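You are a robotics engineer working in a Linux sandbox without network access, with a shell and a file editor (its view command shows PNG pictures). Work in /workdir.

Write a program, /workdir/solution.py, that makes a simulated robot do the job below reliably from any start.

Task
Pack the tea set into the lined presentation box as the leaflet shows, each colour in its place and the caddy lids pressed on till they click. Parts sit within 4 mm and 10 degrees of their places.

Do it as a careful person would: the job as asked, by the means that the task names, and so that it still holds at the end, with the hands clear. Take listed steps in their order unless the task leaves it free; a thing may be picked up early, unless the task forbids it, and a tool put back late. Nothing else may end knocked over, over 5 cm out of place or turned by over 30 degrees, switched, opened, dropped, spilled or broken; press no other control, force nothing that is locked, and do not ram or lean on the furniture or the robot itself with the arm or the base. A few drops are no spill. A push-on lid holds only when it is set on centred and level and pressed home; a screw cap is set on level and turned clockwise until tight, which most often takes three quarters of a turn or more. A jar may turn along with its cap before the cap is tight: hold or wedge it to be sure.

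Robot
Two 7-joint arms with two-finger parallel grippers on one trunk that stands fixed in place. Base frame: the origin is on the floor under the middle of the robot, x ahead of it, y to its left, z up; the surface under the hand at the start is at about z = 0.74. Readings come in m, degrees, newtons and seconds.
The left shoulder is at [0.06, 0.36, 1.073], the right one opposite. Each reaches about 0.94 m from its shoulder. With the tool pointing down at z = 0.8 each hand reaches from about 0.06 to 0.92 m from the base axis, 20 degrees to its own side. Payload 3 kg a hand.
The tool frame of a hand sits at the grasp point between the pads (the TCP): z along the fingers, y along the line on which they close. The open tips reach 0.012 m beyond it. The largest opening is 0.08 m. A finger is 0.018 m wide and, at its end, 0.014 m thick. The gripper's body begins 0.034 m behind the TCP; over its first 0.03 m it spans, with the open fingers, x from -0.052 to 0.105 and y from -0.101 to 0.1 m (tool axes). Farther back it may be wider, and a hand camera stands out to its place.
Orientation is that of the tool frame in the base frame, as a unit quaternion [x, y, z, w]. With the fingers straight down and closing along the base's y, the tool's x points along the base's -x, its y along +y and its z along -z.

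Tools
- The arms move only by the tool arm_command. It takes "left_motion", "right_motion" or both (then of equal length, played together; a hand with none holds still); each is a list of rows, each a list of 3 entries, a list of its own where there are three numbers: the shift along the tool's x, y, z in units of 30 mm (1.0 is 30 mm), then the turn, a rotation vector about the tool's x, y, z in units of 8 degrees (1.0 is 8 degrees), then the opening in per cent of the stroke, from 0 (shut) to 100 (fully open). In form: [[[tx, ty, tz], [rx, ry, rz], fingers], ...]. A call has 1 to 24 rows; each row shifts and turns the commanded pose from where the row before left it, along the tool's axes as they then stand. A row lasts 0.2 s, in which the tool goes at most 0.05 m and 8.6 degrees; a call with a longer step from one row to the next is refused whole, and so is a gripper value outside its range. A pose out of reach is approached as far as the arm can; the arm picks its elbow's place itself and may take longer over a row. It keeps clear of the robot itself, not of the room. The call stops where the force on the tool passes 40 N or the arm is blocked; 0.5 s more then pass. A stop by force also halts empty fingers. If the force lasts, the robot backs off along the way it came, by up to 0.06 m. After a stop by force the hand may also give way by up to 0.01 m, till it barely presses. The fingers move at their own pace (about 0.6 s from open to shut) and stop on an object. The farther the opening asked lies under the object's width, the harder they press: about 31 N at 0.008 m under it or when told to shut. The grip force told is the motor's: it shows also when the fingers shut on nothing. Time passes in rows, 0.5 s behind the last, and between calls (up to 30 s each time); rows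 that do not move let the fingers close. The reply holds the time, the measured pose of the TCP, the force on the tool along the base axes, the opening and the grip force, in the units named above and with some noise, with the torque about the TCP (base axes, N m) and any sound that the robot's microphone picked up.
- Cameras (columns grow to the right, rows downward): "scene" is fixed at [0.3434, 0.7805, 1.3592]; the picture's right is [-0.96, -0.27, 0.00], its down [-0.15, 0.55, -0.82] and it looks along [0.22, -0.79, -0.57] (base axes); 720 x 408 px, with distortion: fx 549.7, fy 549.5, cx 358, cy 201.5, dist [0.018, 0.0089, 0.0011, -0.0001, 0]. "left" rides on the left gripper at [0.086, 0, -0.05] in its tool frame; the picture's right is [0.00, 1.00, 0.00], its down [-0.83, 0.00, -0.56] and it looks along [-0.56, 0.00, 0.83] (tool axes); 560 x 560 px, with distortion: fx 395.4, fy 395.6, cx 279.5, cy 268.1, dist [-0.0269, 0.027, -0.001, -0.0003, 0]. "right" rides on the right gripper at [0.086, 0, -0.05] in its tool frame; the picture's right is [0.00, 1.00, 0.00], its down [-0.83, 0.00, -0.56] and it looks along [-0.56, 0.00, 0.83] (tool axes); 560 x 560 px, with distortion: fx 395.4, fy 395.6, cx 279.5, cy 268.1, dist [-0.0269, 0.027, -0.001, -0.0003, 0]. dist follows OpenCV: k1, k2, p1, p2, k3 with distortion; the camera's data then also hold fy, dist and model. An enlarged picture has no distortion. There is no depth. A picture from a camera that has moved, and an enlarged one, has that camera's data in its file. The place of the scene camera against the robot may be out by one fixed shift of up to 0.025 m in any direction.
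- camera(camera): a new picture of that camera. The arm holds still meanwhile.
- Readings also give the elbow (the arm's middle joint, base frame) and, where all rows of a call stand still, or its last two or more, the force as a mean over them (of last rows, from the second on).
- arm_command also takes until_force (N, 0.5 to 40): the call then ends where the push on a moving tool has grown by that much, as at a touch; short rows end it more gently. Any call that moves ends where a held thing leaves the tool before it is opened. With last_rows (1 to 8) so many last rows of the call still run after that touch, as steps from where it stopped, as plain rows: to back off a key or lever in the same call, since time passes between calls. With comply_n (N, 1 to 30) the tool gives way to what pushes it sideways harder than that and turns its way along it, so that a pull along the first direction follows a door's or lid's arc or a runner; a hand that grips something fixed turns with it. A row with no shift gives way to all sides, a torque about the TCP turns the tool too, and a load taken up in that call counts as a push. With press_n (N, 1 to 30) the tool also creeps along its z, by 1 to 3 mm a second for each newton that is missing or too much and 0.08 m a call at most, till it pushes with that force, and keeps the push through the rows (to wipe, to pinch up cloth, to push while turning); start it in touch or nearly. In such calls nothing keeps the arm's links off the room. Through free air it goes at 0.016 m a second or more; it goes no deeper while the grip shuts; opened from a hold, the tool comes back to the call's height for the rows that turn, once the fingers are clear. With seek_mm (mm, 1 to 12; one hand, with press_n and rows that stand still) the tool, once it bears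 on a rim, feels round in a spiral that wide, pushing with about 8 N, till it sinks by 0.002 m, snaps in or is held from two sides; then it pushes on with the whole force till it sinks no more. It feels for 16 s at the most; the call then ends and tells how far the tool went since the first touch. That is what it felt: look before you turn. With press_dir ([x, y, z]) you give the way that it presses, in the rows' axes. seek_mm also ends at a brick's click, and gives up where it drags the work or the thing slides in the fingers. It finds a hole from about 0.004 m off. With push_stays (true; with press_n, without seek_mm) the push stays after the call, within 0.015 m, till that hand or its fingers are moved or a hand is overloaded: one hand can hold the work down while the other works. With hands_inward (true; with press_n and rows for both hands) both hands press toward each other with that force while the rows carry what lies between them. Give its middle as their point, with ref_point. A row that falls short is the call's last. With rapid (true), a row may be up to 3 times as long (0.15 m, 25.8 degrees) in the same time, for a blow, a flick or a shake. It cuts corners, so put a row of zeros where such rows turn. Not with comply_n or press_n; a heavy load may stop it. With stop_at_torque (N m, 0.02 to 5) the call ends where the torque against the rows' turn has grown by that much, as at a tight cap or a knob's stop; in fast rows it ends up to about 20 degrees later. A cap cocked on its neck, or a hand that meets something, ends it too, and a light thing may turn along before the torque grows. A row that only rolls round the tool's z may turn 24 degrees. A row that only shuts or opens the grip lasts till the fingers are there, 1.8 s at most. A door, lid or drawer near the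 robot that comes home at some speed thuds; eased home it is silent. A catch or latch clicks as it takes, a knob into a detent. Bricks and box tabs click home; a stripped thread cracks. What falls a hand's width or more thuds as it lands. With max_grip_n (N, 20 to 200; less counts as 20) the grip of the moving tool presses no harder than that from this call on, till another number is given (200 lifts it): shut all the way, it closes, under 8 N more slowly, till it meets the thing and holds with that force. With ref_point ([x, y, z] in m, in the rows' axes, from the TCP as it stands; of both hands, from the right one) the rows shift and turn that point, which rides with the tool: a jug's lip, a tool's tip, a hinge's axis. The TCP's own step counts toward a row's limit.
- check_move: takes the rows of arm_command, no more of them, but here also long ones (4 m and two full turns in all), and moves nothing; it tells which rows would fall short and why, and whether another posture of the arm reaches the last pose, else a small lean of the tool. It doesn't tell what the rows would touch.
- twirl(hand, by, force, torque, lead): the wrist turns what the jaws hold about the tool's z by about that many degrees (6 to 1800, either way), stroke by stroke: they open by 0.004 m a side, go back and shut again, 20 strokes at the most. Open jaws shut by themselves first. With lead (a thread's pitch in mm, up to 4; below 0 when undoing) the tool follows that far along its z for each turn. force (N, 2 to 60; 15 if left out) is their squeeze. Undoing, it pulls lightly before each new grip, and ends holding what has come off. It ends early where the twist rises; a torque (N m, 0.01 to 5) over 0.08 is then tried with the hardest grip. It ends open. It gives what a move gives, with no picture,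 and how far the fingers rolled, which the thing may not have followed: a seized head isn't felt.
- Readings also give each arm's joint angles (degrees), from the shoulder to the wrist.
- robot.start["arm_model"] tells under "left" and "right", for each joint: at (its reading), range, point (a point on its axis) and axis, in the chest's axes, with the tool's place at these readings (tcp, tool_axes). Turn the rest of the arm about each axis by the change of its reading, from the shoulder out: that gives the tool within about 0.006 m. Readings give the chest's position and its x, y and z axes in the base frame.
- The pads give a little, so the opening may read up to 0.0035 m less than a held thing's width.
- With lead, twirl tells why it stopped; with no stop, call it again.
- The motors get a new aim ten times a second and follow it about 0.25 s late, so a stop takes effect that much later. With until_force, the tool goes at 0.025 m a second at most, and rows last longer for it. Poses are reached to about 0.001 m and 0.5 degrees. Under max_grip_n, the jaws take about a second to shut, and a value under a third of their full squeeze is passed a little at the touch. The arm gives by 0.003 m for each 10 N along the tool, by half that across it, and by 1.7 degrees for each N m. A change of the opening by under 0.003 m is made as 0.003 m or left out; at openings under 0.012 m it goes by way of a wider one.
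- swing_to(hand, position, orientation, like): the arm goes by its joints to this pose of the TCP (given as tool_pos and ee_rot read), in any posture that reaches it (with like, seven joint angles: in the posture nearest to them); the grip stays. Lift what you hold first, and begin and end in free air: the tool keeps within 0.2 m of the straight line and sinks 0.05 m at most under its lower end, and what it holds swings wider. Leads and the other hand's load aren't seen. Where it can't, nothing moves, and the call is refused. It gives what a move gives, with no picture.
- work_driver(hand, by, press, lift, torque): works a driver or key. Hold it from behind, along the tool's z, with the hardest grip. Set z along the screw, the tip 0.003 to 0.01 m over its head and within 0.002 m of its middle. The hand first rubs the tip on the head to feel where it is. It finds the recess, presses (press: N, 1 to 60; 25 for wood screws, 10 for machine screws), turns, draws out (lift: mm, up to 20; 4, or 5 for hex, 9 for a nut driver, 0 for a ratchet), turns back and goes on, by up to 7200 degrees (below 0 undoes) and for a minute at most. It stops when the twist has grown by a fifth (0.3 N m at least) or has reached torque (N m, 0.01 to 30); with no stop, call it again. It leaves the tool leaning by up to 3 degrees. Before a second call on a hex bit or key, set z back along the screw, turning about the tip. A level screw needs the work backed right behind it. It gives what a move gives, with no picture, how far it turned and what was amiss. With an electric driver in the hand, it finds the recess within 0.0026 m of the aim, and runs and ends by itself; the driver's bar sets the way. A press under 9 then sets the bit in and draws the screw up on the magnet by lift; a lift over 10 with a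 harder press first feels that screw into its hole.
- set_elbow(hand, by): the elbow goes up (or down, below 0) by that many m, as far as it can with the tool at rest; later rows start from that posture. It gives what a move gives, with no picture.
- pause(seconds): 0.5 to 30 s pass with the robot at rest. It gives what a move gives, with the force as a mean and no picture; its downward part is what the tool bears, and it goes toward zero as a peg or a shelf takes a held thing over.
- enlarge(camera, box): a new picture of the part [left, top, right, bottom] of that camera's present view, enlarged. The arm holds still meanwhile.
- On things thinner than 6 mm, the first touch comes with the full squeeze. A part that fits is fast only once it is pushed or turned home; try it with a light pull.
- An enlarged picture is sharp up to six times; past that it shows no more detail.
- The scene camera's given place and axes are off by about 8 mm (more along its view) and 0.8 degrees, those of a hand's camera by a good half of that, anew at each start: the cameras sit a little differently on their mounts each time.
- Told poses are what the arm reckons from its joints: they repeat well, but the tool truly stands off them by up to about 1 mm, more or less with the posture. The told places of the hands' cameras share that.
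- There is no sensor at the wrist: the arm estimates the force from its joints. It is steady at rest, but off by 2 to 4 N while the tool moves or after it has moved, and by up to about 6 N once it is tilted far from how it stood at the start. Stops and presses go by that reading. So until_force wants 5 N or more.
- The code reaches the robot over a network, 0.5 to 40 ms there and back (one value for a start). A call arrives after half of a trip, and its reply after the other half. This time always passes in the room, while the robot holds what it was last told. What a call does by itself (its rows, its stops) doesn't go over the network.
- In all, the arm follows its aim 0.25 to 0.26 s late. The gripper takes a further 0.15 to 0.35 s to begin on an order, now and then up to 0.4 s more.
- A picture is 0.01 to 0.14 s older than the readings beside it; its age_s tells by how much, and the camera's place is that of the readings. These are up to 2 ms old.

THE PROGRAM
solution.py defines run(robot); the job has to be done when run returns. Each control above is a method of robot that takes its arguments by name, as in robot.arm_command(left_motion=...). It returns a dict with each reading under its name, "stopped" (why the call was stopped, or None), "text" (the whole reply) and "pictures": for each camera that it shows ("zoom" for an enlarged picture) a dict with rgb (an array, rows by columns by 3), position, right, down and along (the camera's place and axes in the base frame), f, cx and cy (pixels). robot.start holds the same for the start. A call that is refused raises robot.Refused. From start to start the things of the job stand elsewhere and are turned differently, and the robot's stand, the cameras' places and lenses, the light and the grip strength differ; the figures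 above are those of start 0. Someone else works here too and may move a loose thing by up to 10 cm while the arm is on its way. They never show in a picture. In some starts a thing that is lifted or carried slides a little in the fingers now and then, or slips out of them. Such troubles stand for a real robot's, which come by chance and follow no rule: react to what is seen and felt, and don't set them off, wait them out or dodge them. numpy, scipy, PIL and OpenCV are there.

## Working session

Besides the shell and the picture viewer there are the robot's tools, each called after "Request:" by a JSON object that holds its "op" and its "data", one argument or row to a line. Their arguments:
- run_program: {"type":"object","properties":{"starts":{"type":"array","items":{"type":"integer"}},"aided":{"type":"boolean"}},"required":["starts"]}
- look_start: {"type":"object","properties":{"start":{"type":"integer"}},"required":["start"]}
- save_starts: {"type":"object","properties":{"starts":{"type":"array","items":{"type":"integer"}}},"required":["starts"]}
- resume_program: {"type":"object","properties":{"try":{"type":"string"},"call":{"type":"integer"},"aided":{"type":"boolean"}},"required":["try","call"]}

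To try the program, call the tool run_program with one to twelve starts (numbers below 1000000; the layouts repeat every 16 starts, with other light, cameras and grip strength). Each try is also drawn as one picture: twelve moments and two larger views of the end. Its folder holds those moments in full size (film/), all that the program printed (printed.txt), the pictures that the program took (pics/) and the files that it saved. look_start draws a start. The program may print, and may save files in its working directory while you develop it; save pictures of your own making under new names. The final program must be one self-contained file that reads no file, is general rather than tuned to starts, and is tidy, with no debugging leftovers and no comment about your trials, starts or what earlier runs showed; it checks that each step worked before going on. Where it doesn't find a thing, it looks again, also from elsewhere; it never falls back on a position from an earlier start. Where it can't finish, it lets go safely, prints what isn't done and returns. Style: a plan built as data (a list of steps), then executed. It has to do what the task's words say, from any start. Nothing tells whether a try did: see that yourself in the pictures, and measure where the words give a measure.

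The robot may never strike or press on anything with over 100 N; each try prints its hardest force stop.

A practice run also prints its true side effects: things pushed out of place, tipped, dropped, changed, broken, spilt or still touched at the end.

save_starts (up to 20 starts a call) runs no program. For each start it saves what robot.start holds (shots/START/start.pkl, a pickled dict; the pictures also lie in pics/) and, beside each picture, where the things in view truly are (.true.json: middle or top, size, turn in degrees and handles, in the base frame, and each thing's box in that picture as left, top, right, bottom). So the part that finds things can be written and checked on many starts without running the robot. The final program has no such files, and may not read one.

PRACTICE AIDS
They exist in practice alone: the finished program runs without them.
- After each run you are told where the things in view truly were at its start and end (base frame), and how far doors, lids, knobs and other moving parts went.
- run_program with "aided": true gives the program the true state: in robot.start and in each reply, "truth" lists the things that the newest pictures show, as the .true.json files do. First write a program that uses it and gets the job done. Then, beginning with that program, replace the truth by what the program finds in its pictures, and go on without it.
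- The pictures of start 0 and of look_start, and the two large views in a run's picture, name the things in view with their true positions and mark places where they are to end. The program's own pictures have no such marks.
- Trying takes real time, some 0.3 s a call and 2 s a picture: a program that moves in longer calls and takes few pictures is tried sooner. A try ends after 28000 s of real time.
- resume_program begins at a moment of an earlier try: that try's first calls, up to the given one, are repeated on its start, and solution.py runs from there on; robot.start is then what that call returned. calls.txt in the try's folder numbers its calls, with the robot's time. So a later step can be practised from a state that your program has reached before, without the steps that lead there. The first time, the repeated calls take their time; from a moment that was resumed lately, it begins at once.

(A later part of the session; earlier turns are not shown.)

```bash
cd /workdir; cat src/40_reach.py src/50_planner.py
```

```text
# ---------------------------------------------------------------------------
# Reach and room: which poses a hand can take, and how it gets from one to another.
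# A stance is a tool pose as (x, y, z, yaw, pitch, roll), with the yaw counted the way the wrist has to turn.
# ---------------------------------------------------------------------------

HAND_BOXES = np.array([
    [[-20, -101, -70], [20, 101, -34]], [[-32, -101, -107], [32, 101, -70]], [[-52, -17, -77], [-20, 17, -40]],
    [[73, -14, -80], [110, 14, -42]], [[20, -6, -100], [80, 6, -70]], [[-70, -70, -280], [70, 70, -107]]]) * MM
RELEASE_PLAYS = np.array([12, 6, 2.4]) * MM


def dot(a, b):
    return (a * b).sum(-1)


def pose_of(stances):
    return frame(attitude(stances[..., 3:]), stances[..., :3])


def between(start, end, stride, turn):
    """Evenly spaced stances after the start, up to the end, no further apart than the stride and the turn."""
    change = end - start
    count = int(max(np.linalg.norm(change[:3]) / stride, np.linalg.norm(change[3:]) / turn)) + 1
    return np.linspace(start, end, count + 1)[1:]


def gaps(points, tools, boxes, limit):
    """For each tool pose, the least gap between the points and boxes that ride with it, up to a limit."""
    def within(columns, low, high):
        return columns[:, ((columns > low[:, None]) & (columns < high[:, None])).all(0)]

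    least = np.full(len(tools), limit)
    if not len(tools):
        return least
    back, boxes = tools[:, :3, :3].transpose(0, 2, 1), np.asarray(boxes)
    halves, middles = (boxes[:, 1] - boxes[:, 0]) / 2, boxes.mean(1) @ back + tools[:, None, :3, 3]
    extents = (halves + limit) @ np.abs(back)
    lows, highs = (middles - extents).min(0), (middles + extents).max(0)
    nearby = within(np.ascontiguousarray(points.T), lows.min(0), highs.max(0))
    for k, half in enumerate(halves):
        near = within(nearby, lows[k], highs[k])
        for first in range(0, near.shape[1], 1000):
            local = back @ near[:, first:first + 1000] - back @ middles[:, k, :, None]
            least = np.minimum(least, (np.abs(local) - half[:, None]).max(1).min(1))
    return least


def crowding(gap):
    """The price of working with so small a gap."""
    return np.interp(gap / MM, [1.5, 2.5, 4, 7], [5, 2.2, 0.7, 0], left=np.inf)


class Arm:
    """The reach of one arm with its elbow up."""
    UPPER, FORE, FLANGE, OFFSET = 0.3266, 0.3928, 0.207, 0.088

    def __init__(self, shoulder):
        self.shoulder, self.side = np.array(shoulder), np.sign(shoulder[1])

    def forearm(self, wrist):
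        span = np.linalg.norm(wrist, axis=-1)
        bend = np.arccos(np.clip((span ** 2 + self.FORE ** 2 - self.UPPER ** 2) / (2 * span * self.FORE), -1, 1))
        slope = (np.arcsin(wrist[..., 2] / span) - bend - np.radians(12.1))[..., None]
        return np.cos(slope) * unit(wrist * [1, 1, 0]) + np.sin(slope) * UP

    def posture(self, tools):
        """The wrist's place as seen from the shoulder, and the angles of its three joints."""
        ahead = tools[..., :3, 2]
        flange = tools[..., :3, 3] - self.FLANGE * ahead - self.shoulder
        across = unit(np.cross(ahead, flange * [1, 1, 0]))
        out = np.cross(across, ahead)
        forearm = self.forearm(flange - self.OFFSET * out)
        bend = np.arctan2(dot(forearm, out), dot(forearm, ahead))
        swing = np.arctan2(dot(forearm, across), np.maximum(dot(forearm, out), 0.25))
        twist = np.degrees(np.arctan2(dot(tools[..., :3, 0], across), -dot(tools[..., :3, 0], out)) + swing)
        wrist = flange - self.OFFSET * (np.cos(swing)[..., None] * out + np.sin(swing)[..., None] * across)
        return wrist, np.degrees(swing), np.degrees(bend), wrap(self.side * twist + 45) - 45

    def strain(self, tools):
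        """The price of holding these poses; infinite where the arm can't."""
        wrist, swing, bend, twist = self.posture(tools)
        return (np.interp(np.linalg.norm(wrist, axis=-1), [0.2, 0.69, 0.71, 0.7178], [0, 0, 0.6, 2], np.inf, np.inf)
                + np.interp(np.abs(swing), [15, 45], [0, 2], right=np.inf)
                + np.interp(bend, [-15, 0, 12], [6, 3, 0], left=np.inf)
                + np.interp(np.abs(twist + 45), [140, 159], [0, 1], right=np.inf)
                + np.interp(self.side * tools[..., 1, 3], [-0.28, -0.1], [1, 0], left=np.inf))

    def stance(self, tools):
        angles = angles_of(tools[..., :3, :3])
        out = tools[..., :3, 3] - self.shoulder
        middle = np.degrees(np.arctan2(out[..., 1], out[..., 0])) - 45 * self.side
        angles[..., 0] = middle + wrap(angles[..., 0] - middle)
        return np.concatenate([tools[..., :3, 3], angles], -1)

    def drawn_in(self, stance, radius):
        """The stance moved toward the shoulder till it is within this radius of it."""
        out = (stance[:3] - self.shoulder)[:2]
        return np.r_[self.shoulder[:2] + out * min(1, radius / np.linalg.norm(out)), stance[2:]]


class Room:
    """What a hand has to keep off: the table, things at given poses, and the clutter, whose outline is only rough."""

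    def __init__(self, scene, poses):
        points = np.vstack([np.zeros(3)] + [apply(pose, thing.shape.skin) for thing, pose in poses.items()]) - MM * UP
        self.table, self.points, self.clutter = scene.table, np.asfortranarray(points), np.asfortranarray(scene.clutter)
        self.tall = cKDTree(self.points[self.points[:, 2] > self.table + 0.035])

    def gap(self, tools, boxes, limit):
        boxes, rise = np.asarray(boxes), tools[:, 2, :3]
        lowest = (rise @ boxes.sum(1).T - np.abs(rise) @ (boxes[:, 1] - boxes[:, 0]).T).min(1) / 2 + tools[:, 2, 3]
        return np.minimum(gaps(self.points, tools, boxes, limit), lowest - self.table + MM)

    def body_gap(self, arm, tools, limit):
        wrist = arm.shoulder + arm.posture(tools)[0]
        return np.minimum(self.gap(tools, HAND_BOXES, limit), self.tall.query(wrist, distance_upper_bound=0.1)[0] - 0.075)

    def rate(self, arm, tools, grasps, letting_go=False):
        """The price of gripping or letting go at each tool pose, and the opening that leaves the most room there."""
        plays, ease = (RELEASE_PLAYS, 1.2 * MM) if letting_go else (grasps.plays, 0)
        price, opening = arm.strain(tools), np.zeros(len(tools))
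        live = np.isfinite(price)
        if live.any():
            price[live] += crowding(self.body_gap(arm, tools[live], 7 * MM))
            live = np.isfinite(price)
        if live.any():
            fingers = [finger_boxes(grasps.width + play) for play in plays]
            room = np.array([self.gap(tools[live], boxes, min(play / 2 + MM, 7 * MM))
                             for boxes, play in zip(fingers, plays)])
            clutter = gaps(self.clutter, tools[live], [*HAND_BOXES, *fingers[0]], 10 * MM)
            price[live] += crowding(room.max(0) + ease) + np.interp(clutter / MM, [-10, 0, 10], [7, 3, 0])
            opening[live] = grasps.width + plays[room.argmax(0)]
        return price, opening

    def route(self, arm, start, goal, boxes, loaded):
        """Stances from one tool pose to another: up, across as low as is safe, and down. The boxes ride along."""
        start, goal = arm.stance(start), arm.stance(goal)
        best, best_price = None, np.inf
        lowest = self.table + 0.06 - (np.vstack([corners(box) for box in boxes]) @ attitude(start[3:])[2]).min()
        for height, (detour, radius), upright in itertools.product(
                (0, 0.02, 0.04, 0.07, 0.11, 0.16, 0.23), enumerate((1.0, 0.76, 0.68, 0.6)), (False, True)):
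            price = 8 * height + 0.3 * detour + 0.2 * upright
            if price >= best_price or (upright and loaded):
                continue
            first, last = (np.r_[end[:2], max(end[2], lowest + height), end[3:]] for end in (start, goal))
            across = [first, arm.drawn_in(first, radius), arm.drawn_in(last, radius), last]
            if upright:
                across[1:3] = [stance * [1, 1, 1, 1, 0, 0] for stance in across[1:3]]
            stances = np.vstack([between(a, b, 0.02, 7) for a, b in zip(across, across[1:])])
            tools = pose_of(stances)
            price += np.minimum(arm.strain(tools).max() / 3, 20) + 20 * (np.abs(arm.stance(tools) - stances).max() > 90)
            if price < best_price:
                gap = min(self.body_gap(arm, tools, 0.02).min(), self.gap(tools, boxes, 0.02).min())
                clutter = gaps(self.clutter, tools, [*HAND_BOXES, *boxes], 0.02).min()
                price += np.interp(gap / MM, [-10, 2, 8, 20], [60, 8, 3, 0]) + np.interp(clutter / MM, [0, 20], [4, 0])
            if price < best_price:
                best, best_price = [start, *across, goal], price
        if best_price > 18:
            raise Trouble("there is no clear way for the hand")
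        return best


# ---------------------------------------------------------------------------
# Choosing the next move
# ---------------------------------------------------------------------------

# A pick is a way to take a part up; if it isn't direct, the part is set down on the table to be taken anew.
Pick = namedtuple("Pick", "price step hand grasps tool opening direct", defaults=(False,))
# A put is a way to set the held part down at a pose; it is let go `drop` above that.
Put = namedtuple("Put", "price pose opening drop")

REGRIP_PRICE = 3.0
ANY_TURN = np.arange(0, 360, 10)


def cheapest(options):
    return min((option for option in options if option and np.isfinite(option.price)),
               key=lambda option: option.price, default=None)


class Planner:
    def __init__(self, scene, hands):
        self.scene, self.hands = scene, hands

    def room(self, part=None, packed=(), without=()):
        """The room round a part as it is now, or as it will be once some steps are done."""
        poses = {thing: thing.pose for thing in self.scene.known(but=part) if thing not in without}
        for step in packed:
            if self.scene[step.part] is not part:
                poses[self.scene[step.part]] = self.scene.seat(step, poses)
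        return Room(self.scene, poses)

    def seats(self, step, turns):
        """The poses at which a step's part may be let go, and how far above its seat they are."""
        drops = np.repeat(sorted({0, step.slack * MM}), len(turns))
        return self.scene.seat(step) @ level(0, 0, 0, np.resize(turns, len(drops))), drops

    def rate_picks(self, part, hand, grasps, room):
        tools = part.pose @ grasps.tools
        price, opening = room.rate(hand.arm, tools, grasps)
        price += crowding(gaps(part.shape.skin, grasps.tools, HAND_BOXES, 7 * MM))
        return price + grasps.prices + hand.effort(tools), opening

    def rate_seat(self, step, hand, grasps, room):
        """The price of packing the part with each of these grasps."""
        turns = self.scene[step.part].kind.turns
        poses, drops = self.seats(step, turns or (0,))
        prices = np.min([room.rate(hand.arm, raised(pose, drop) @ grasps.tools, grasps, True)[0] + 0.7 * (drop > 0)
                         for pose, drop in zip(poses, drops)], 0)
        return prices if turns else np.full(len(prices), prices.min())

    def search(self, step, room, onward, limit=np.inf):
        """The cheapest pick below a limit, where onward(hand, grasps, prices) adds the price of what follows."""
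        part, best = self.scene[step.part], None
        for grasps, hand in itertools.product(part.kind.grasps, self.hands):
            if grasps.prices.min() >= limit:
                break
            price, opening = self.rate_picks(part, hand, grasps, room)
            if price.min() < limit:
                price = price + onward(hand, grasps, price)
            k = price.argmin()
            if price[k] < limit:
                best, limit = Pick(price[k], step, hand, grasps, part.pose @ grasps.tools[k], opening[k]), price[k]
        return best

    def any_pick(self, step, room):
        return self.search(step, room, lambda *_: 0)

    def direct(self, step):
        room = self.room(self.scene[step.part])
        pick = self.search(step, room, lambda hand, grasps, _:
                           np.inf if grasps.rough else self.rate_seat(step, hand, grasps, room))
        return pick and pick._replace(direct=True)

    def ideal(self, step):
        """The hand and grasp that will pack a step's part best; the tool is given in the part's frame."""
        part = self.scene[step.part]
        room, best = self.room(part, [other for other in PLAN if other.stage < step.stage]), None
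        for grasps, hand in itertools.product(part.kind.grasps, self.hands):
            if not grasps.rough and not (best and grasps.prices.min() >= best.price):
                price = grasps.prices + self.rate_seat(step, hand, grasps, room)
                best = cheapest([best, Pick(price.min(), step, hand, grasps, grasps.tools[price.argmin()], None)])
        return best

    def relay(self, step, limit=np.inf):
        """The best way to bring a part to where it is easier to take."""
        part, ideal = self.scene[step.part], self.ideal(step)
        extra = REGRIP_PRICE + (ideal.price if ideal else 0)

        def onward(hand, grasps, prices):
            put = self.rest(step, hand, grasps, inverse(grasps.tools[prices.argmin()]), ideal)
            return np.where(np.arange(len(prices)) == prices.argmin(), put.price if put else np.inf, np.inf)

        pick = self.search(step, self.room(part), onward, limit - extra)
        return pick and pick._replace(price=pick.price + extra)

    def seat(self, step, hand, grasps, hold):
        """The best way to pack the part that the hand holds; `hold` is the part's pose in the tool's frame."""
        part = self.scene[step.part]
        poses, drops = self.seats(step, part.kind.turns or ANY_TURN)
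        if part.kind.turns is None:
            poses = poses @ level(0, 0, 0, wrap(yaw_of(hand.tool @ hold) - yaw_of(poses[0])))
        tools = raised(poses, drops) @ inverse(hold)
        price, opening = self.room(part).rate(hand.arm, tools, grasps, True)
        return cheapest(map(Put, price + 0.7 * (drops > 0) + hand.effort(tools), poses, opening, drops))

    def free_spots(self, part, room, hands):
        """Open places on the table, well apart, each with its price."""
        chart = Chart((0.36, -0.36), (0.82, 0.36), 0.015)
        spots = chart.places(*np.indices(chart.shape)).reshape(-1, 2)
        free = cKDTree(np.vstack([room.points[:, :2], self.scene.taken])).query(spots)[0] - part.shape.span
        price = np.interp(free, [0.015, 0.04, 0.08], [3, 0.8, 0], left=np.inf)
        price += np.linalg.norm(spots - part.place[:2], axis=1)
        for hand in hands:
            price += np.interp(np.linalg.norm(spots - hand.arm.shoulder[:2], axis=1), [0.35, 0.48, 0.72, 0.8],
                               [1, 0, 0, 1], right=np.inf)
        while np.isfinite(price.min()):
            spot = spots[price.argmin()]
            yield spot, price.min()
            price[np.linalg.norm(spots - spot, axis=1) < 0.07] = np.inf

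    def rest(self, step, hand, grasps, hold, ideal):
        """The best way to set the held part down on the table, so that its ideal grasp can take it from there."""
        part, best = self.scene[step.part], None
        room = self.room(part)
        spots = self.free_spots(part, room, [hand, ideal.hand] if ideal else [hand])
        for spot, spot_price in itertools.islice(spots, 10):
            if best and spot_price >= best.price - 0.3:
                break
            poses = level(*spot, self.scene.table, ANY_TURN)
            price, opening = room.rate(hand.arm, poses @ inverse(hold), grasps, True)
            if ideal:
                onward = room.rate(ideal.hand.arm, poses @ ideal.tool, ideal.grasps)[0]
                price += onward if part.kind.turns else onward.min()
            price += spot_price + np.abs(wrap(ANY_TURN - yaw_of(part.pose))) / 600
            best = cheapest([best, *map(Put, price, poses, opening, itertools.repeat(0))])
        return best

    def early(self, stage):
        """A pick that fetches a later part now, because the packed box would be in the way of the hand by then."""
        for step in PLAN:
            part = self.scene[step.part]
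            if step.stage > stage and part.base is None and not part.lost:
                then = self.any_pick(step, self.room(part, [other for other in PLAN if other.stage <= step.stage]))
                if not then or then.price > 7:
                    now = self.any_pick(step, self.room(part))
                    pick = now and (not then or now.price < then.price - 2) and self.relay(step)
                    if pick:
                        return pick
        return None

    def unblock(self, step):
        """A pick that takes away a loose part which is in the way of the hand."""
        part = self.scene[step.part]
        loose = {self.scene[other.part]: other for other in PLAN if other is not step
                 and not self.scene[other.part].lost and self.scene[other.part].base is None}
        pick = self.any_pick(step, self.room(part, without=loose))
        for thing, other in loose.items() if pick else ():
            if gaps(thing.skin(), pick.tool[None], [*HAND_BOXES, *finger_boxes(pick.opening)], 7 * MM) < 4 * MM:
                away = self.relay(other)
                if away:
                    return away
        return None

    def choose(self, steps):
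        """The pick that gets on best with these steps: the first that is easy, or else the least hard."""
        options = []
        for step in steps:
            pick = self.direct(step)
            if not pick or pick.price > REGRIP_PRICE + 1:
                pick = self.relay(step, pick.price if pick else np.inf) or pick
            if pick and pick.price < 7:
                return pick
            options.append(pick)
        return cheapest(options) or next(filter(None, map(self.unblock, steps)), None)
```

```bash
cd /workdir; cat src/60_hand.py src/70_job.py
```

```text
# ---------------------------------------------------------------------------
# A hand: its moves, its grip and its camera
# ---------------------------------------------------------------------------

FULL_OPENING = 80 * MM
CAMERA_PLACE, CAMERA_SQUINT = np.array([86, 0, -50]) * MM, 34.2
TOUCH_N = 7

# grasps: the family of grasps that holds the part;  hold: the part's pose in the tool's frame
Load = namedtuple("Load", "step part grasps hold")


class Hand:
    def __init__(self, robot, name):
        self.robot, self.name, self.eye, self.load = robot, name, Eye(), None
        self.arm = Arm(np.add(robot.start["chest position"], robot.start["arm_model"][name]["point"][0]))
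        self.home = pose_of(np.array([0.38, 0.47 * self.arm.side, 1.08, 0, 0, 0]))
        self.opening = FULL_OPENING
        self.read(robot.start)

    def read(self, reply):
        self.tool = frame(Rotation.from_quat(reply[self.name + "_ee_rot"]).as_matrix(), reply[self.name + "_tool_pos"])
        self.width, self.heard = reply[self.name + "_grip_width"], reply.get("heard") or ""

    def near(self, tool, distance, angle):
        change = inverse(self.tool) @ tool
        return (np.linalg.norm(change[:3, 3]) < distance
                and np.degrees(Rotation.from_matrix(change[:3, :3]).magnitude()) < angle)

    def effort(self, tools):
        """A small price for going to each pose, so that of equal choices the nearest one wins."""
        change = self.arm.stance(tools) - self.arm.stance(self.tool)
        way, turn = np.linalg.norm(change[..., :2], axis=-1), np.linalg.norm(change[..., 3:], axis=-1)
        return way + turn / 500 + 0.4 * ((way > 0.01) | (turn > 4))

    def holding(self):
        return -5 * MM < self.width - self.load.grasps.width < 4 * MM and self.width > 2 * MM

    def boxes(self):
        """The fingers and their load, in the tool's frame."""
        if not self.load:
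            return finger_boxes(max(self.width, self.opening))
        skin = apply(self.load.hold, self.load.part.shape.skin)
        return np.vstack([finger_boxes(self.width), [[skin.min(0), skin.max(0)]]])

    def play(self, poses, **options):
        """Go through these poses, a row each. Tells whether the arm was stopped on the way."""
        steps = inverse(np.vstack([[self.tool], poses[:-1]])) @ poses
        turns = np.degrees(Rotation.from_matrix(steps[:, :3, :3]).as_rotvec())
        fingers = float(min(100, 100 * self.opening / FULL_OPENING))
        rows = [[(step[:3, 3] / 0.03).tolist(), (turn / 8).tolist(), fingers] for step, turn in zip(steps, turns)]
        for first in range(0, len(rows), 24):
            try:
                reply = self.robot.arm_command(**{self.name + "_motion": rows[first:first + 24]}, **options)
            except self.robot.Refused as refusal:
                raise Trouble(f"a move was refused: {refusal}") from refusal
            self.read(reply)
            if self.load and not self.holding():
                raise Trouble(f"the {self.load.part.name} slipped out of the fingers")
            if reply["stopped"]:
                return True
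        return False

    def follow(self, stances, stride=0.045):
        """Go through free air by way of these stances, with a short rest at each, and make sure of the arrival."""
        goal = pose_of(stances[-1])
        for _ in range(3):
            way = [self.arm.stance(self.tool)]
            for stance in stances:
                if np.abs((stance - way[-1]) / [MM, MM, MM, 1, 1, 1]).max() > 1:
                    way += [*between(way[-1], stance, stride, 7.2), stance]
            if self.play(pose_of(np.array(way[1:] + way[-1:]))):
                raise Trouble("the hand met something on its way")
            if self.near(goal, 3 * MM, 1.5):
                return
            if not self.near(goal, 0.05, 20):
                break
            stances = stances[-1:]
        raise Trouble("the hand did not get to where it was sent")

    def lift(self, height, stride=0.012):
        self.follow([self.arm.stance(raised(self.tool, height))], stride)

    def slide(self, poses, stride, force=TOUCH_N):
        """Go gently through these poses till something is felt. Tells whether something was."""
        stances = self.arm.stance(np.array([self.tool, *poses]))
        way = np.vstack([between(a, b, stride, 2) for a, b in zip(stances, stances[1:])])
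        return self.play(pose_of(way), until_force=force)

    def lower(self, tool, stride):
        """Get right above a pose and go down to it. Tells whether something was felt on the way."""
        return self.slide([raised(tool, max(0, self.tool[2, 3] - tool[2, 3] - MM)), tool], stride)

    def grip(self, opening):
        self.opening = opening
        self.play(self.tool[None])

    def look(self):
        """A picture, taken once the arm has come to rest."""
        picture = self.robot.camera(camera=self.name)["pictures"][self.name]
        return View(picture, self.eye, self.tool, self.width)

    def viewpoint(self, target, distance, yaw, elevation):
        """The tool pose from which the camera looks down at a target; the yaw counts toward the arm's own side."""
        rotation = attitude([yaw * self.arm.side, 90 - elevation - CAMERA_SQUINT, 0])
        along = turn_matrix([0, -CAMERA_SQUINT, 0])[:, 2]
        return frame(rotation, target - rotation @ (CAMERA_PLACE + distance * along))


# ---------------------------------------------------------------------------
# The job
# ---------------------------------------------------------------------------

# Each hand's views of the table: (x, y toward its own side, distance, yaw, elevation)
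SURVEY = [(0.45, 0.24, 0.42, 0, 80), (0.78, 0.27, 0.45, 0, 62), (0.76, 0.03, 0.46, -25, 60),
          (0.50, 0.00, 0.40, -70, 75), (0.80, 0.02, 0.40, -185, 88), (0.82, 0.32, 0.40, -170, 88)]
# Views of one place: (yaw, elevation)
GLANCES = [(0, 75), (-75, 75), (-165, 85), (0, 58), (40, 65), (-40, 62), (-120, 80)]

HOVER = 70 * MM         # a part is looked at from this far above its grasp
POISE = 28 * MM         # and, with its seat, from this far above where the two first touch
SEATED = 2.5 * MM       # a part that stops higher than this above its seat has caught on something
CLICK_N = (22, 30)
TRIES = 7


class Job:
    def __init__(self, robot):
        self.hands = [Hand(robot, "left"), Hand(robot, "right")]
        self.scene = Scene()
        self.planner = Planner(self.scene, self.hands)
        self.setbacks = dict.fromkeys(PLAN, 0)

    # -- getting about and looking

    def go(self, hand, tool):
        room = self.planner.room(hand.load and hand.load.part)
        hand.follow(room.route(hand.arm, hand.tool, tool, hand.boxes(), bool(hand.load)))

    def park(self, hand):
        if not hand.near(hand.home, 0.02, 10):
            self.go(hand, hand.home)

    def travel(self, hand, tool):
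        """Take one hand somewhere, with the other out of its way."""
        self.park(self.hands[1 - self.hands.index(hand)])
        self.go(hand, tool)

    def view_from(self, hand, tool):
        self.travel(hand, tool)
        view = hand.look()
        if hand.load:
            view.blank(apply(hand.tool, corners(hand.boxes()[-1], 4 * MM)))
        return view

    def survey(self, shift=0.0):
        views = []
        for hand in self.hands:
            hand.opening = FULL_OPENING
            views += [self.view_from(hand, hand.viewpoint([x + shift, y * hand.arm.side, self.scene.table], *angle))
                      for x, y, *angle in SURVEY]
        return views

    def glance(self, place, count, hand=None):
        """A few views of one place, from different sides."""
        hand = hand or min(self.hands, key=lambda hand: np.linalg.norm(hand.arm.shoulder - place))
        tools = np.array([hand.viewpoint([*place[:2], self.scene.table], 0.33, *angle) for angle in GLANCES])
        price = hand.arm.strain(tools) + 9 * (self.planner.room().body_gap(hand.arm, tools, 0.03) < 0.02)
        return [self.view_from(hand, tool) for tool in tools[price < 3][:count]]

    def take_stock(self):
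        for shift in (0.0, -0.04, 0.02):
            try:
                return self.scene.take_stock(self.survey(shift))
            except Trouble as trouble:
                print(f"{trouble}; looking again")
        raise Trouble("the table could not be made out")

    def find(self, part):
        """Look for a part round where it last was, and failing that, all over the table."""
        if part.pose is not None:
            self.scene.review(self.glance(part.place, 3), (part.place[:2] - 0.17, part.place[:2] + 0.17))
        if part.lost:
            self.scene.review(self.survey(-0.02), WORK_AREA)
        if part.lost:
            raise Trouble(f"the {part.name} was not found")

    # -- taking a part up

    def approach(self, pick):
        """Look at the part from above its grasp and choose the grasp again, till the choice stands."""
        part = self.scene[pick.step.part]
        for _ in range(3):
            hand, hand.opening = pick.hand, pick.opening
            if not self.scene.remeasure(part, [self.view_from(hand, raised(pick.tool, HOVER))]):
                part.lost = True
                raise Trouble(f"the {part.name} is not where it was")
            again = self.planner.direct(pick.step) if pick.direct else self.planner.relay(pick.step)
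            if not again or again.price > pick.price + REGRIP_PRICE:
                break
            pick = again
            if pick.hand is hand and hand.near(raised(pick.tool, HOVER), 15 * MM, 12):
                return pick
        raise Trouble(f"the {part.name} needs another grasp")

    def take(self, pick):
        hand, part = pick.hand, self.scene[pick.step.part]
        if abs(pick.opening - hand.opening) > MM:
            hand.grip(pick.opening)
        if hand.lower(raised(pick.tool, 26 * MM), 5 * MM) or hand.lower(pick.tool, 3 * MM):
            if hand.tool[2, 3] > pick.tool[2, 3] + 2 * MM:
                part.lost = True
                raise Trouble(f"the hand met something above the {part.name}")
        hand.grip(0)
        hand.load = Load(pick.step, part, pick.grasps, inverse(pick.tool) @ part.pose)
        if not hand.holding():
            hand.load, part.lost = None, True
            hand.grip(pick.opening)
            raise Trouble(f"the {part.name} was not gripped")
        hand.lift(0.03)

    # -- setting it down

    def let_go(self, hand, opening, pose):
        part, hand.load = hand.load.part, None
        self.scene.move(part, pose)
        hand.grip(opening)
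        hand.lift(HOVER)

    def set_aside(self, hand):
        """Stand the held part on a free spot of the table."""
        step, part, grasps, hold = hand.load
        for _ in range(4):
            put = self.planner.rest(step, hand, grasps, hold, self.planner.ideal(step))
            if not put:
                break
            tool = put.pose @ inverse(hold)
            self.travel(hand, raised(tool, 0.05))
            if not hand.lower(raised(tool, 14 * MM), 5 * MM):
                hand.lower(raised(tool, -3 * MM), 2.5 * MM)
                return self.let_go(hand, put.opening, put.pose)
            self.scene.taken = np.vstack([self.scene.taken, put.pose[:2, 3]])
            hand.lift(0.04)
        raise Trouble(f"there is no room to set the {part.name} down")

    def sight_seat(self, hand):
        """Measure the held part and what it goes into, both in one picture."""
        step, part, _, hold = hand.load
        view, base = hand.look(), self.scene[step.base]
        hold = self.scene.measure_held(part, view, hold)
        if hold is None:
            return False
        hand.load = hand.load._replace(hold=hold)
        view.blank(apply(hand.tool @ hold, part.shape.skin * 1.04))
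        if base is self.scene.box:
            found = self.scene.measure_box([view], 2 * MM) or self.scene.measure_box([view], 10 * MM)
        else:
            match = self.scene.measure(base, [view], standing(base.kind, 3 * MM) + [RISE])
            found = match.score > 0.5
            if found:
                self.scene.move(base, match.pose)
        if not found:
            self.scene.review(self.glance(self.scene.box.place, 2, hand), WORK_AREA)
        return True

    def insert(self, hand, put):
        """Lower the held part into its seat, and press it home if it clicks. Tells whether it went in."""
        step, seat = hand.load.step, put.pose @ inverse(hand.load.hold)
        if hand.lower(raised(seat, (step.entry + 6) * MM), 5 * MM):
            return False
        hand.lower(raised(seat, put.drop or -2.5 * MM), 2 * MM)
        if hand.tool[2, 3] - seat[2, 3] > SEATED + max(put.drop, 1.5 * MM * step.click):
            return False
        for force in CLICK_N if step.click else ():
            hand.slide([raised(hand.tool, -force * 0.5 * MM)], MM, force)
            if "snap" in hand.heard or "click" in hand.heard:
                return True
        return not step.click

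    def pack(self, hand):
        step, part, grasps, _ = hand.load

        def poise():
            put = self.planner.seat(step, hand, grasps, hand.load.hold)
            return put, put and raised(put.pose, step.entry * MM + POISE) @ inverse(hand.load.hold)

        for _ in range(4):
            put, above = poise()
            if not put:
                break
            self.travel(hand, above)
            if not self.sight_seat(hand):
                break
            put, above = poise()
            if put and hand.near(above, 8 * MM, 5):
                if self.insert(hand, put):
                    self.let_go(hand, put.opening, put.pose)
                    part.base = self.scene[step.base]
                    return self.confirm(step, [hand.look()])
                hand.lift(above[2, 3] - hand.tool[2, 3])
        self.set_aside(hand)
        raise Trouble(f"the {part.name} did not go in")

    def confirm(self, step, views):
        """Make sure that a packed part sits at its seat."""
        part, match = self.scene[step.part], self.scene.measure_packed(step, views)
        if match and (match.score < 0.4 or np.linalg.norm(match.pose[:3, 3] - self.scene.seat(step)[:3, 3]) > 3.5 * MM):
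            part.base, part.lost = None, True
            raise Trouble(f"the {part.name} does not sit right")
        if match:
            self.scene.move(part, match.pose)

    # -- working through the plan

    def recover(self):
        """After a setback: free the hands and raise them clear of the things."""
        for hand in self.hands:
            if hand.load and not hand.holding():
                part, pose, hand.load = hand.load.part, hand.tool @ hand.load.hold, None
                part.pose, part.lost = level(*pose[:2, 3], self.scene.table), True
            if hand.tool[2, 3] < self.scene.table + 0.11:
                hand.lift(self.scene.table + 0.12 - hand.tool[2, 3])
            if hand.load:
                self.set_aside(hand)

    def due(self, stage):
        """The steps of a stage that are not done, can be done, and have not been given up."""
        return [step for step in PLAN if step.stage == stage and self.scene[step.part].base is None
                and (step.base == "box" or self.scene[step.base].base) and self.setbacks[step] < TRIES]

    def work(self, stage):
        looked_ahead = False
        while steps := self.due(stage):
            step = steps[0]
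            try:
                self.recover()
                if self.scene[step.part].lost:
                    self.find(self.scene[step.part])
                pick = None if looked_ahead else self.planner.early(stage)
                looked_ahead = not pick
                pick = pick or self.planner.choose([step for step in steps if not self.scene[step.part].lost])
                if not pick:
                    self.setbacks[step] += TRIES // 2
                    self.scene[step.part].lost = True
                    raise Trouble(f"there is no way to take the {step.part}")
                step = pick.step if pick.step in steps else step
                pick = self.approach(pick)
                self.take(pick)
                if pick.direct:
                    self.pack(pick.hand)
                else:
                    self.setbacks[step] += 0.5
                    self.set_aside(pick.hand)
            except Trouble as trouble:
                print(trouble)
                self.setbacks[step] += 1

    def inspect(self):
        """Look the box over. Tells whether all that was packed still sits right."""
        self.recover()
        views, fine = self.glance(self.scene.box.place, 3), True
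        self.scene.review(views, WORK_AREA)
        for step in PLAN:
            if self.scene[step.part].base:
                try:
                    self.confirm(step, views)
                except Trouble as trouble:
                    print(trouble)
                    fine = False
        return fine

    def execute(self):
        self.take_stock()
        for _ in range(3):
            for stage in sorted({step.stage for step in PLAN}):
                self.work(stage)
            if self.inspect():
                break

    def withdraw(self):
        self.recover()
        for hand in self.hands:
            hand.opening = FULL_OPENING
            self.park(hand)


def run(robot):
    job = Job(robot)
    for task in (job.execute, job.withdraw):
        try:
            task()
        except Trouble as trouble:
            print(trouble)
    left = [step.part for step in PLAN if job.scene[step.part].base is None]
    print("Not packed: " + ", ".join(left) if left else "The tea set is packed.")
```

```bash
cd /workdir; cat dev/build.sh dev/debug.py dev/fv.py dev/p1.py dev/ov.py; cat dev/t9.py
```

```text
#!/bin/bash
cd /workdir; cat src/*.py > solution.py; [ "$1" = debug ] && cat dev/debug.py >> solution.py; python3 -m py_compile solution.py && wc -l solution.py


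# ======== dev only ========
import pickle, time, traceback, functools
_log = open('log.txt', 'w', buffering=1); _state = {'t': 0, 'n': 0, 'pic': 0}; _snaps = []
def L(*a): print('%4d %6.1f' % (_state['n'], _state['t']), *a, file=_log)
def _r(v, k=1): return np.round(np.asarray(v, float), k).tolist()
def _d(a, b):
    d = inverse(a) @ b
    return 'd%s r%s' % (_r(d[:3, 3] * 1e3), _r(np.degrees(Rotation.from_matrix(d[:3, :3]).as_rotvec())))
class Recorder:
    def __init__(s, robot):
        s._r = robot; s.start = robot.start; s.Refused = robot.Refused; s._log = [('start', {}, s._slim(robot.start))]
    def _slim(s, r):
        r = dict(r)
        if r.get('pictures'): r['pictures'] = {c: {k: v for k, v in p.items() if k != 'rgb'} for c, p in r['pictures'].items()}
        return r
    def __getattr__(s, name):
        def f(**kw):
            _state['n'] += 1
            try: r = getattr(s._r, name)(**kw)
            except s.Refused as e:
                s._log.append((name, kw, {'refused': str(e)})); L('REFUSED', e); raise
            s._log.append((name, kw, s._slim(r))); _state['t'] = r.get('t', _state['t']); _state['last'] = r
            if r.get('pictures'): _state['pic'] += 1
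            extra = [l for l in r['text'].split('\n') if not l.startswith(('left_', 'right_', 'chest', 't:', 'taken', 'stops so far')) and 'allow a turn' not in l and 'as much as was asked' not in l]
            if extra: L('   TEXT', ' | '.join(extra)[:400])
            return r
        return f
def _wrap(owner, name, after):
    f = getattr(owner, name) if owner else globals()[name]
    def g(*a, **k):
        t = time.process_time(); r = f(*a, **k); after(r, time.process_time() - t, *a, **k); return r
    setattr(owner, name, g) if owner else globals().__setitem__(name, g)
def _pick(tag):
    def after(p, dt, s, *a):
        if p: L(tag, p.step.part, p.hand.name, 'direct' if p.direct else 'RELAY', 'price %.1f' % p.price, _r(p.tool[:3, 3], 3), _r(p.hand.arm.stance(p.tool)[3:], 0), 'open %.1f' % (p.opening * 1e3), 'rough' * p.grasps.rough, '%.1fs' % dt)
    return after
_wrap(Planner, 'choose', _pick('== CHOOSE')); _wrap(Planner, 'early', _pick('== EARLY')); _wrap(Job, 'approach', _pick('  final'))
_wrap(Planner, 'seat', lambda p, dt, *a: L('  seat', p and 'price %.1f open %.1f drop %.1f' % (p.price, p.opening * 1e3, p.drop * 1e3)))
def _played(r, dt, h, poses, **k):
    R = _state['last']
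    L('    %s %s n%d' % (h.name[0], 'feel' if k else 'move', len(poses)), 'STOP' * r, 'z %.1f' % ((h.tool[2, 3] - .74) * 1e3), 'err', _r((h.tool[:3, 3] - poses[-1][:3, 3]) * 1e3), '%.1fdeg' % np.degrees(Rotation.from_matrix((inverse(h.tool) @ poses[-1])[:3, :3]).magnitude()),
      'w %.1f' % (h.width * 1e3), 'F', R[h.name + '_ft_force'], 'q', _r(R[h.name + '_joint angles'], 0) if len(poses) > 8 and not k else '')
_wrap(Hand, 'play', _played)
def _looked(v, dt, h): v.index = _state['pic']; v.call = _state['n']; v.hand = h.name
_wrap(Hand, 'look', _looked)
_fit = fit
def fit(shape, pose, views, freedom, pivot=None, floor=0.0):
    m = _fit(shape, pose, views, freedom, pivot, floor)
    if _state.get('verbose'):
        name = next((k for k, v in globals().items() if isinstance(v, Kind) and v.shape is shape), '?')
        L('      fit', name, 'pic', [v.call for v in views][:3], 'score %.2f seen %.2f' % (m.score, m.seen), _d(pose, m.pose) if pivot is None else 'held ' + _d(frame(views[0].tool[:3, :3], pivot), m.pose @ inverse(pose) @ frame(views[0].tool[:3, :3], pivot)))
        _snaps.append(dict(name=name, pose=pose, out=m.pose, score=m.score, seen=m.seen, freedom=np.array(freedom, float), pivot=pivot, floor=floor, views=[(v.index, v.call, v.hand, v.tool, v.width, v.eye.mount, v.eye.wood, np.packbits(v.open) if len(views) == 1 else None) for v in views]))
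    return m
def _verbose(owner, name):
    f = getattr(owner, name)
    def g(*a, **k):
        was = _state.get('verbose'); _state['verbose'] = True
        try: return f(*a, **k)
        finally: _state['verbose'] = was
    setattr(owner, name, g)
for _n in ('remeasure', 'measure_box', 'measure_held', 'measure_packed'): _verbose(Scene, _n)
_verbose(Job, 'sight_seat')
def _stock(r, dt, s, *a):
    L('STOCK %.0fs' % dt, 'table', s.table, 'lost', [t.name for t in [s.leaflet, *s.parts.values()] if t.lost], 'box', _r(s.box.place, 4))
_wrap(Scene, 'take_stock', _stock); _wrap(Scene, 'review', _stock)
_init = Trouble.__init__
def _tinit(s, *a): _init(s, *a); L('!! TROUBLE', *a)
Trouble.__init__ = _tinit
_run = run
def run(robot):
    r = Recorder(robot); t = time.time()
    try: _run(r)
    except Exception: L(traceback.format_exc()); raise
    finally:
        L('END real %.0f cpu %.0f' % (time.time() - t, time.process_time())); pickle.dump(r._log, open('rec.pkl', 'wb')); pickle.dump(_snaps, open('fits.pkl', 'wb'))
"""view fits of a debug run:  fv.py run_dir call[:kind] ..."""
from ov import *; from mont import mont
G=load('70'); globals().update(G)
class Run:
    def __init__(s,d):
        s.d=d if d.startswith('/') else '/workdir/runs/'+d; s.log=pickle.load(open(s.d+'/rec.pkl','rb')); s.fits=pickle.load(open(s.d+'/fits.pkl','rb'))
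        s.files=sorted(f for f in glob.glob(s.d+'/pics/*.png') if not f.split('/')[-1].startswith('000'))
        s.files.sort(key=lambda f:int(f.split('/')[-1].split('_')[0]))
    def view(s,rec,masked=True):
        idx,call,hand,tool,width,mount,wood,op=rec
        p=dict(s.log[call][2]['pictures'][hand]); p['rgb']=cv2.imread(s.files[idx-1])[...,::-1].copy()
        e=Eye(); e.mount,e.wood,e.slack=mount,wood,1.5e-3; v=View(p,e,tool,width); v.call=call; v.hand=hand
        if op is not None and masked: v.open=np.unpackbits(op).reshape(v.open.shape)
        return v
    def truth(s,call): return s.log[call][2].get('truth')
def overlay(v,shape,pose,floor=0,size=420,scale=None,whole=False):
    c=v.project(pose[:3,3]+pose[:3,2]*shape.height/2); ext=2.5*max(shape.span,shape.height/1.6)*v.lens[0,0]/np.linalg.norm(v.origin-pose[:3,3])
    if whole or ext>560: c,ext=np.array([279.5,279.5]),560
    k=size/ext; M=np.array([[k,0,size/2-k*c[0]],[0,k,size/2-k*c[1]]])
    im=cv2.warpAffine((v.image*(0.65+0.35*v.open[...,None])).astype(np.uint8)[...,::-1],M,(size,size),flags=cv2.INTER_CUBIC)
    for e in outlines(shape,pose,[v],0,floor):
        off,tr=e.nearest(1.0)
        for u,o,t in zip(e.pixels@M[:,:2].T+M[:,2],off,tr):
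            cv2.circle(im,(int(u[0]*16),int(u[1]*16)),18,(0,255,0) if t*np.exp(-(o/1.5)**4)>.5 else (0,0,255),-1,cv2.LINE_AA,4)
    return im
if __name__=='__main__':
    R=Run(sys.argv[1]); ims=[]
    for a in sys.argv[2:]:
        call,*k=a.split(':'); F=[f for f in R.fits if f['views'] and any(v[1]==int(call) for v in f['views']) and (not k or f['name']==k[0])]
        for name in dict.fromkeys(f['name'] for f in F):
            f=max((f for f in F if f['name']==name),key=lambda f:f['score']); v=R.view([v for v in f['views'] if v[1]==int(call)][0])
            im=overlay(v,G[name].shape,f['out'],f['floor']); cv2.putText(im,'%s %s %.2f'%(call,name,f['score']),(4,14),0,.5,(255,255,255)); ims.append(im)
    mont(ims,4,1,'a.png')
"""offline planner test on the surveyed scenes"""
from ov import *
import time
G=load('50'); globals().update(G)
class FH:
    def __init__(s,n): s.name=n; sg=1 if n=='left' else -1; s.arm=Arm((0.06,0.36*sg,1.073)); s.park=pose_of(np.array([.36,.48*sg,1.08,0,0,0])); s.tool=s.park; s.hold=None
    def effort(s,tools):
        d=s.arm.stance(tools)-s.arm.stance(s.tool); return np.abs(d[...,3])/500+np.linalg.norm(d[...,:2],axis=-1)
def scene(s):
    poses,cl,tk=pickle.load(open('scene%d.pkl'%s,'rb')); S=Scene(); S.clutter=cl; S.taken=tk
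    for t in [S.box,S.leaflet,S.rack,*S.parts.values()]: S.move(t,poses[t.name])
    S.table=S.box.place[2]; return S
def simulate(S,verbose=True):
    H=[FH('left'),FH('right')]; P=Planner(S,H); out=[]; worst=0; n=0
    for stage in range(1,7):
        for it in range(16):
            todo=[st for st in PLAN if st.stage==stage and S[st.part].base is None and (st.base=='box' or S[st.base].base is not None)]
            if not todo: break
            t0=time.time(); pk=(P.early(stage) if stage<5 else None) or P.choose(todo); dt=time.time()-t0
            if not pk: out.append('  FAIL %s'%[t.part for t in todo]); worst=99; break
            h=pk.hand; part=S[pk.step.part]; note=''
            for o in H:
                if o is not h: o.tool=o.park
            try: r=P.room().route(h.arm,h.tool,raised(pk.tool,.07),finger_boxes(pk.opening),False)
            except Trouble: note+=' NOROUTE1'
            h.tool=pk.tool; hold=inverse(pk.tool)@part.pose
            put=P.seat(pk.step,h,pk.grasps,hold) if pk.direct else P.rest(pk.step,h,pk.grasps,hold,P.ideal(pk.step))
            if not put: out.append('  NOPUT %s'%part.name); worst=99; break
            tool=raised(put.pose,put.drop)@inverse(hold); L=apply(hold,part.shape.skin)
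            try: r=P.room(part).route(h.arm,h.tool,raised(tool,.05),[*finger_boxes(pk.grasps.width),np.array([L.min(0),L.max(0)])],True); note+=' z%.0f'%((r[2][2]-S.table)*1e3)
            except Trouble: note+=' NOROUTE2'
            a,b=h.arm.stance(pk.tool),h.arm.stance(tool); n+=1
            if verbose>1 or not pk.direct or pk.price>5 or 'NO' in note: out.append('  %-11s %s %s %.1f(put %.1f) pick %s h%.0f o%.0f%s | put %s o%.0f d%.0f%s %.1fs'%(part.name,h.name[0],'seat ' if pk.direct else 'RELAY',pk.price,put.price,a[3:].round().astype(int),-hold[:3,3]@hold[:3,2]*1e3,(pk.opening-pk.grasps.width)*1e3,' rough'*pk.grasps.rough,np.r_[b[:2]*1e3,b[3]].round().astype(int),(put.opening-pk.grasps.width)*1e3,put.drop*1e3,note,dt))
            worst=max(worst,pk.price); h.tool=raised(tool,.07); S.move(part,put.pose)
            if pk.direct: part.base=S[pk.step.base]
    return out,worst,n
if __name__=='__main__':
    for s in map(int,sys.argv[2:]):
        t=time.time(); out,w,n=simulate(scene(s),int(sys.argv[1])); print('layout',s,'moves',n,'worst %.1f'%w,'%.0fs'%(time.time()-t)); print('\n'.join(out),flush=True)
import sys,glob,pickle,json,cv2,numpy as np
SRC='/workdir/src/'
def load(upto='99'):
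    g={}
    exec(compile(''.join(open(f).read() for f in sorted(glob.glob(SRC+'*.py')) if f.split('/')[-1][:2]<=upto),'all','exec'),g); return g
def mkview(G,h,p,last,eye):
    from scipy.spatial.transform import Rotation as Rot
    tool=G['frame'](Rot.from_quat(last[h+'_ee_rot']).as_matrix(),last[h+'_tool_pos'])
    v=G['View'](p,eye,tool,last[h+'_grip_width']); v.hand=h; return v
def draw(G,v,items,scale=1,crop=None,col=(0,0,255)):
    im=cv2.resize(v.image.astype(np.uint8)[...,::-1],None,fx=scale,fy=scale,interpolation=cv2.INTER_CUBIC)
    for sh,pose in items:
        P,T=sh.outline(G['apply'](G['inverse'](pose),v.origin))
        for u in (v.project(G['apply'](pose,P))+0.5)*scale-0.5:
            if np.abs(u).max()<5000: cv2.circle(im,(int(u[0]*16),int(u[1]*16)),14,col,-1,cv2.LINE_AA,4)
    if crop is not None:
        c=(v.project(items[0][1][:3,3]+[0,0,items[0][0].height/2])*scale).astype(int); im=cv2.getRectSubPix(im,(crop,crop),(float(c[0]),float(c[1])))
    return im
from ov import *; from mont import mont; from data import *
import time
G=load('30'); globals().update(G)
NM={'tasting cup':CUP,'little teapot':TEAPOT,'little teapot lid':POT_LID,'sharing pitcher':PITCHER,'tea strainer':STRAINER,'sample caddy':CADDY,'cup coaster':COASTER,'bamboo tea scoop':SCOOP}
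for s in map(int,sys.argv[1:]):
    P=pics(rundir(s)); eyes={h:Eye() for h in('left','right')}; V=[mkview(G,h,p,l,eyes[h]) for i,(h,p,l) in enumerate(P) if 1<=i<=6 or 11<=i<=16]
    t0=time.time(); S=Scene(); S.take_stock(V); dt=time.time()-t0; msg=[]
    for t in truth(rundir(s)):
        if t['name'] in NM:
            k=NM[t['name']]; c=[x for x in S.parts.values() if x.kind is k and not x.lost]
            if not c: msg.append('MISSING '+t['name']); continue
            cen=lambda x:apply(x.pose,np.array([-.007*(k is TEAPOT),0,0]))[:2]
            x=min(c,key=lambda x:np.hypot(*(cen(x)-t['centre'][:2]))); d=np.hypot(*(cen(x)-t['centre'][:2]))*1e3
            dy=wrap((yaw_of(x.pose)-t['yaw'])*len(k.turns))/len(k.turns) if k.turns else 0
            if d>2 or abs(dy)>3: msg.append('%s %.1fmm %.0fdeg'%(x.name,d,dy))
    print(s,round(dt,1),'table',S.table,'lost',[x.name for x in [S.leaflet,*S.parts.values()] if x.lost],'leaf',S.leaflet.place[:2].round(3),len(S.clutter),msg)
    pickle.dump(({x.name:x.pose for x in S.known()},S.clutter,S.taken),open('scene%d.pkl'%s,'wb'))
    from mosaic import mosaic
    im=mosaic(s); px=lambda P:np.c_[(0.5-P[:,1])/.002,(1.02-P[:,0])/.002].astype(int)
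    for u,z in zip(px(S.clutter),S.clutter[:,2]):
        if z>.775: cv2.circle(im,tuple(u),1,(int(255-(z-.74)*2000),0,int((z-.74)*2000)),-1)
    for x in S.parts.values():
        if not x.lost:
            u=px(apply(x.pose,np.array([[0,0,0],[.03,0,0]]))); cv2.putText(im,x.name[:3]+x.name.split()[-1][:2],tuple(u[0]),0,.4,(255,255,255)); 
            if x.kind.turns: cv2.line(im,tuple(u[0]),tuple(u[1]),(0,0,255))
    cv2.imwrite('m%d.png'%s,im)
```

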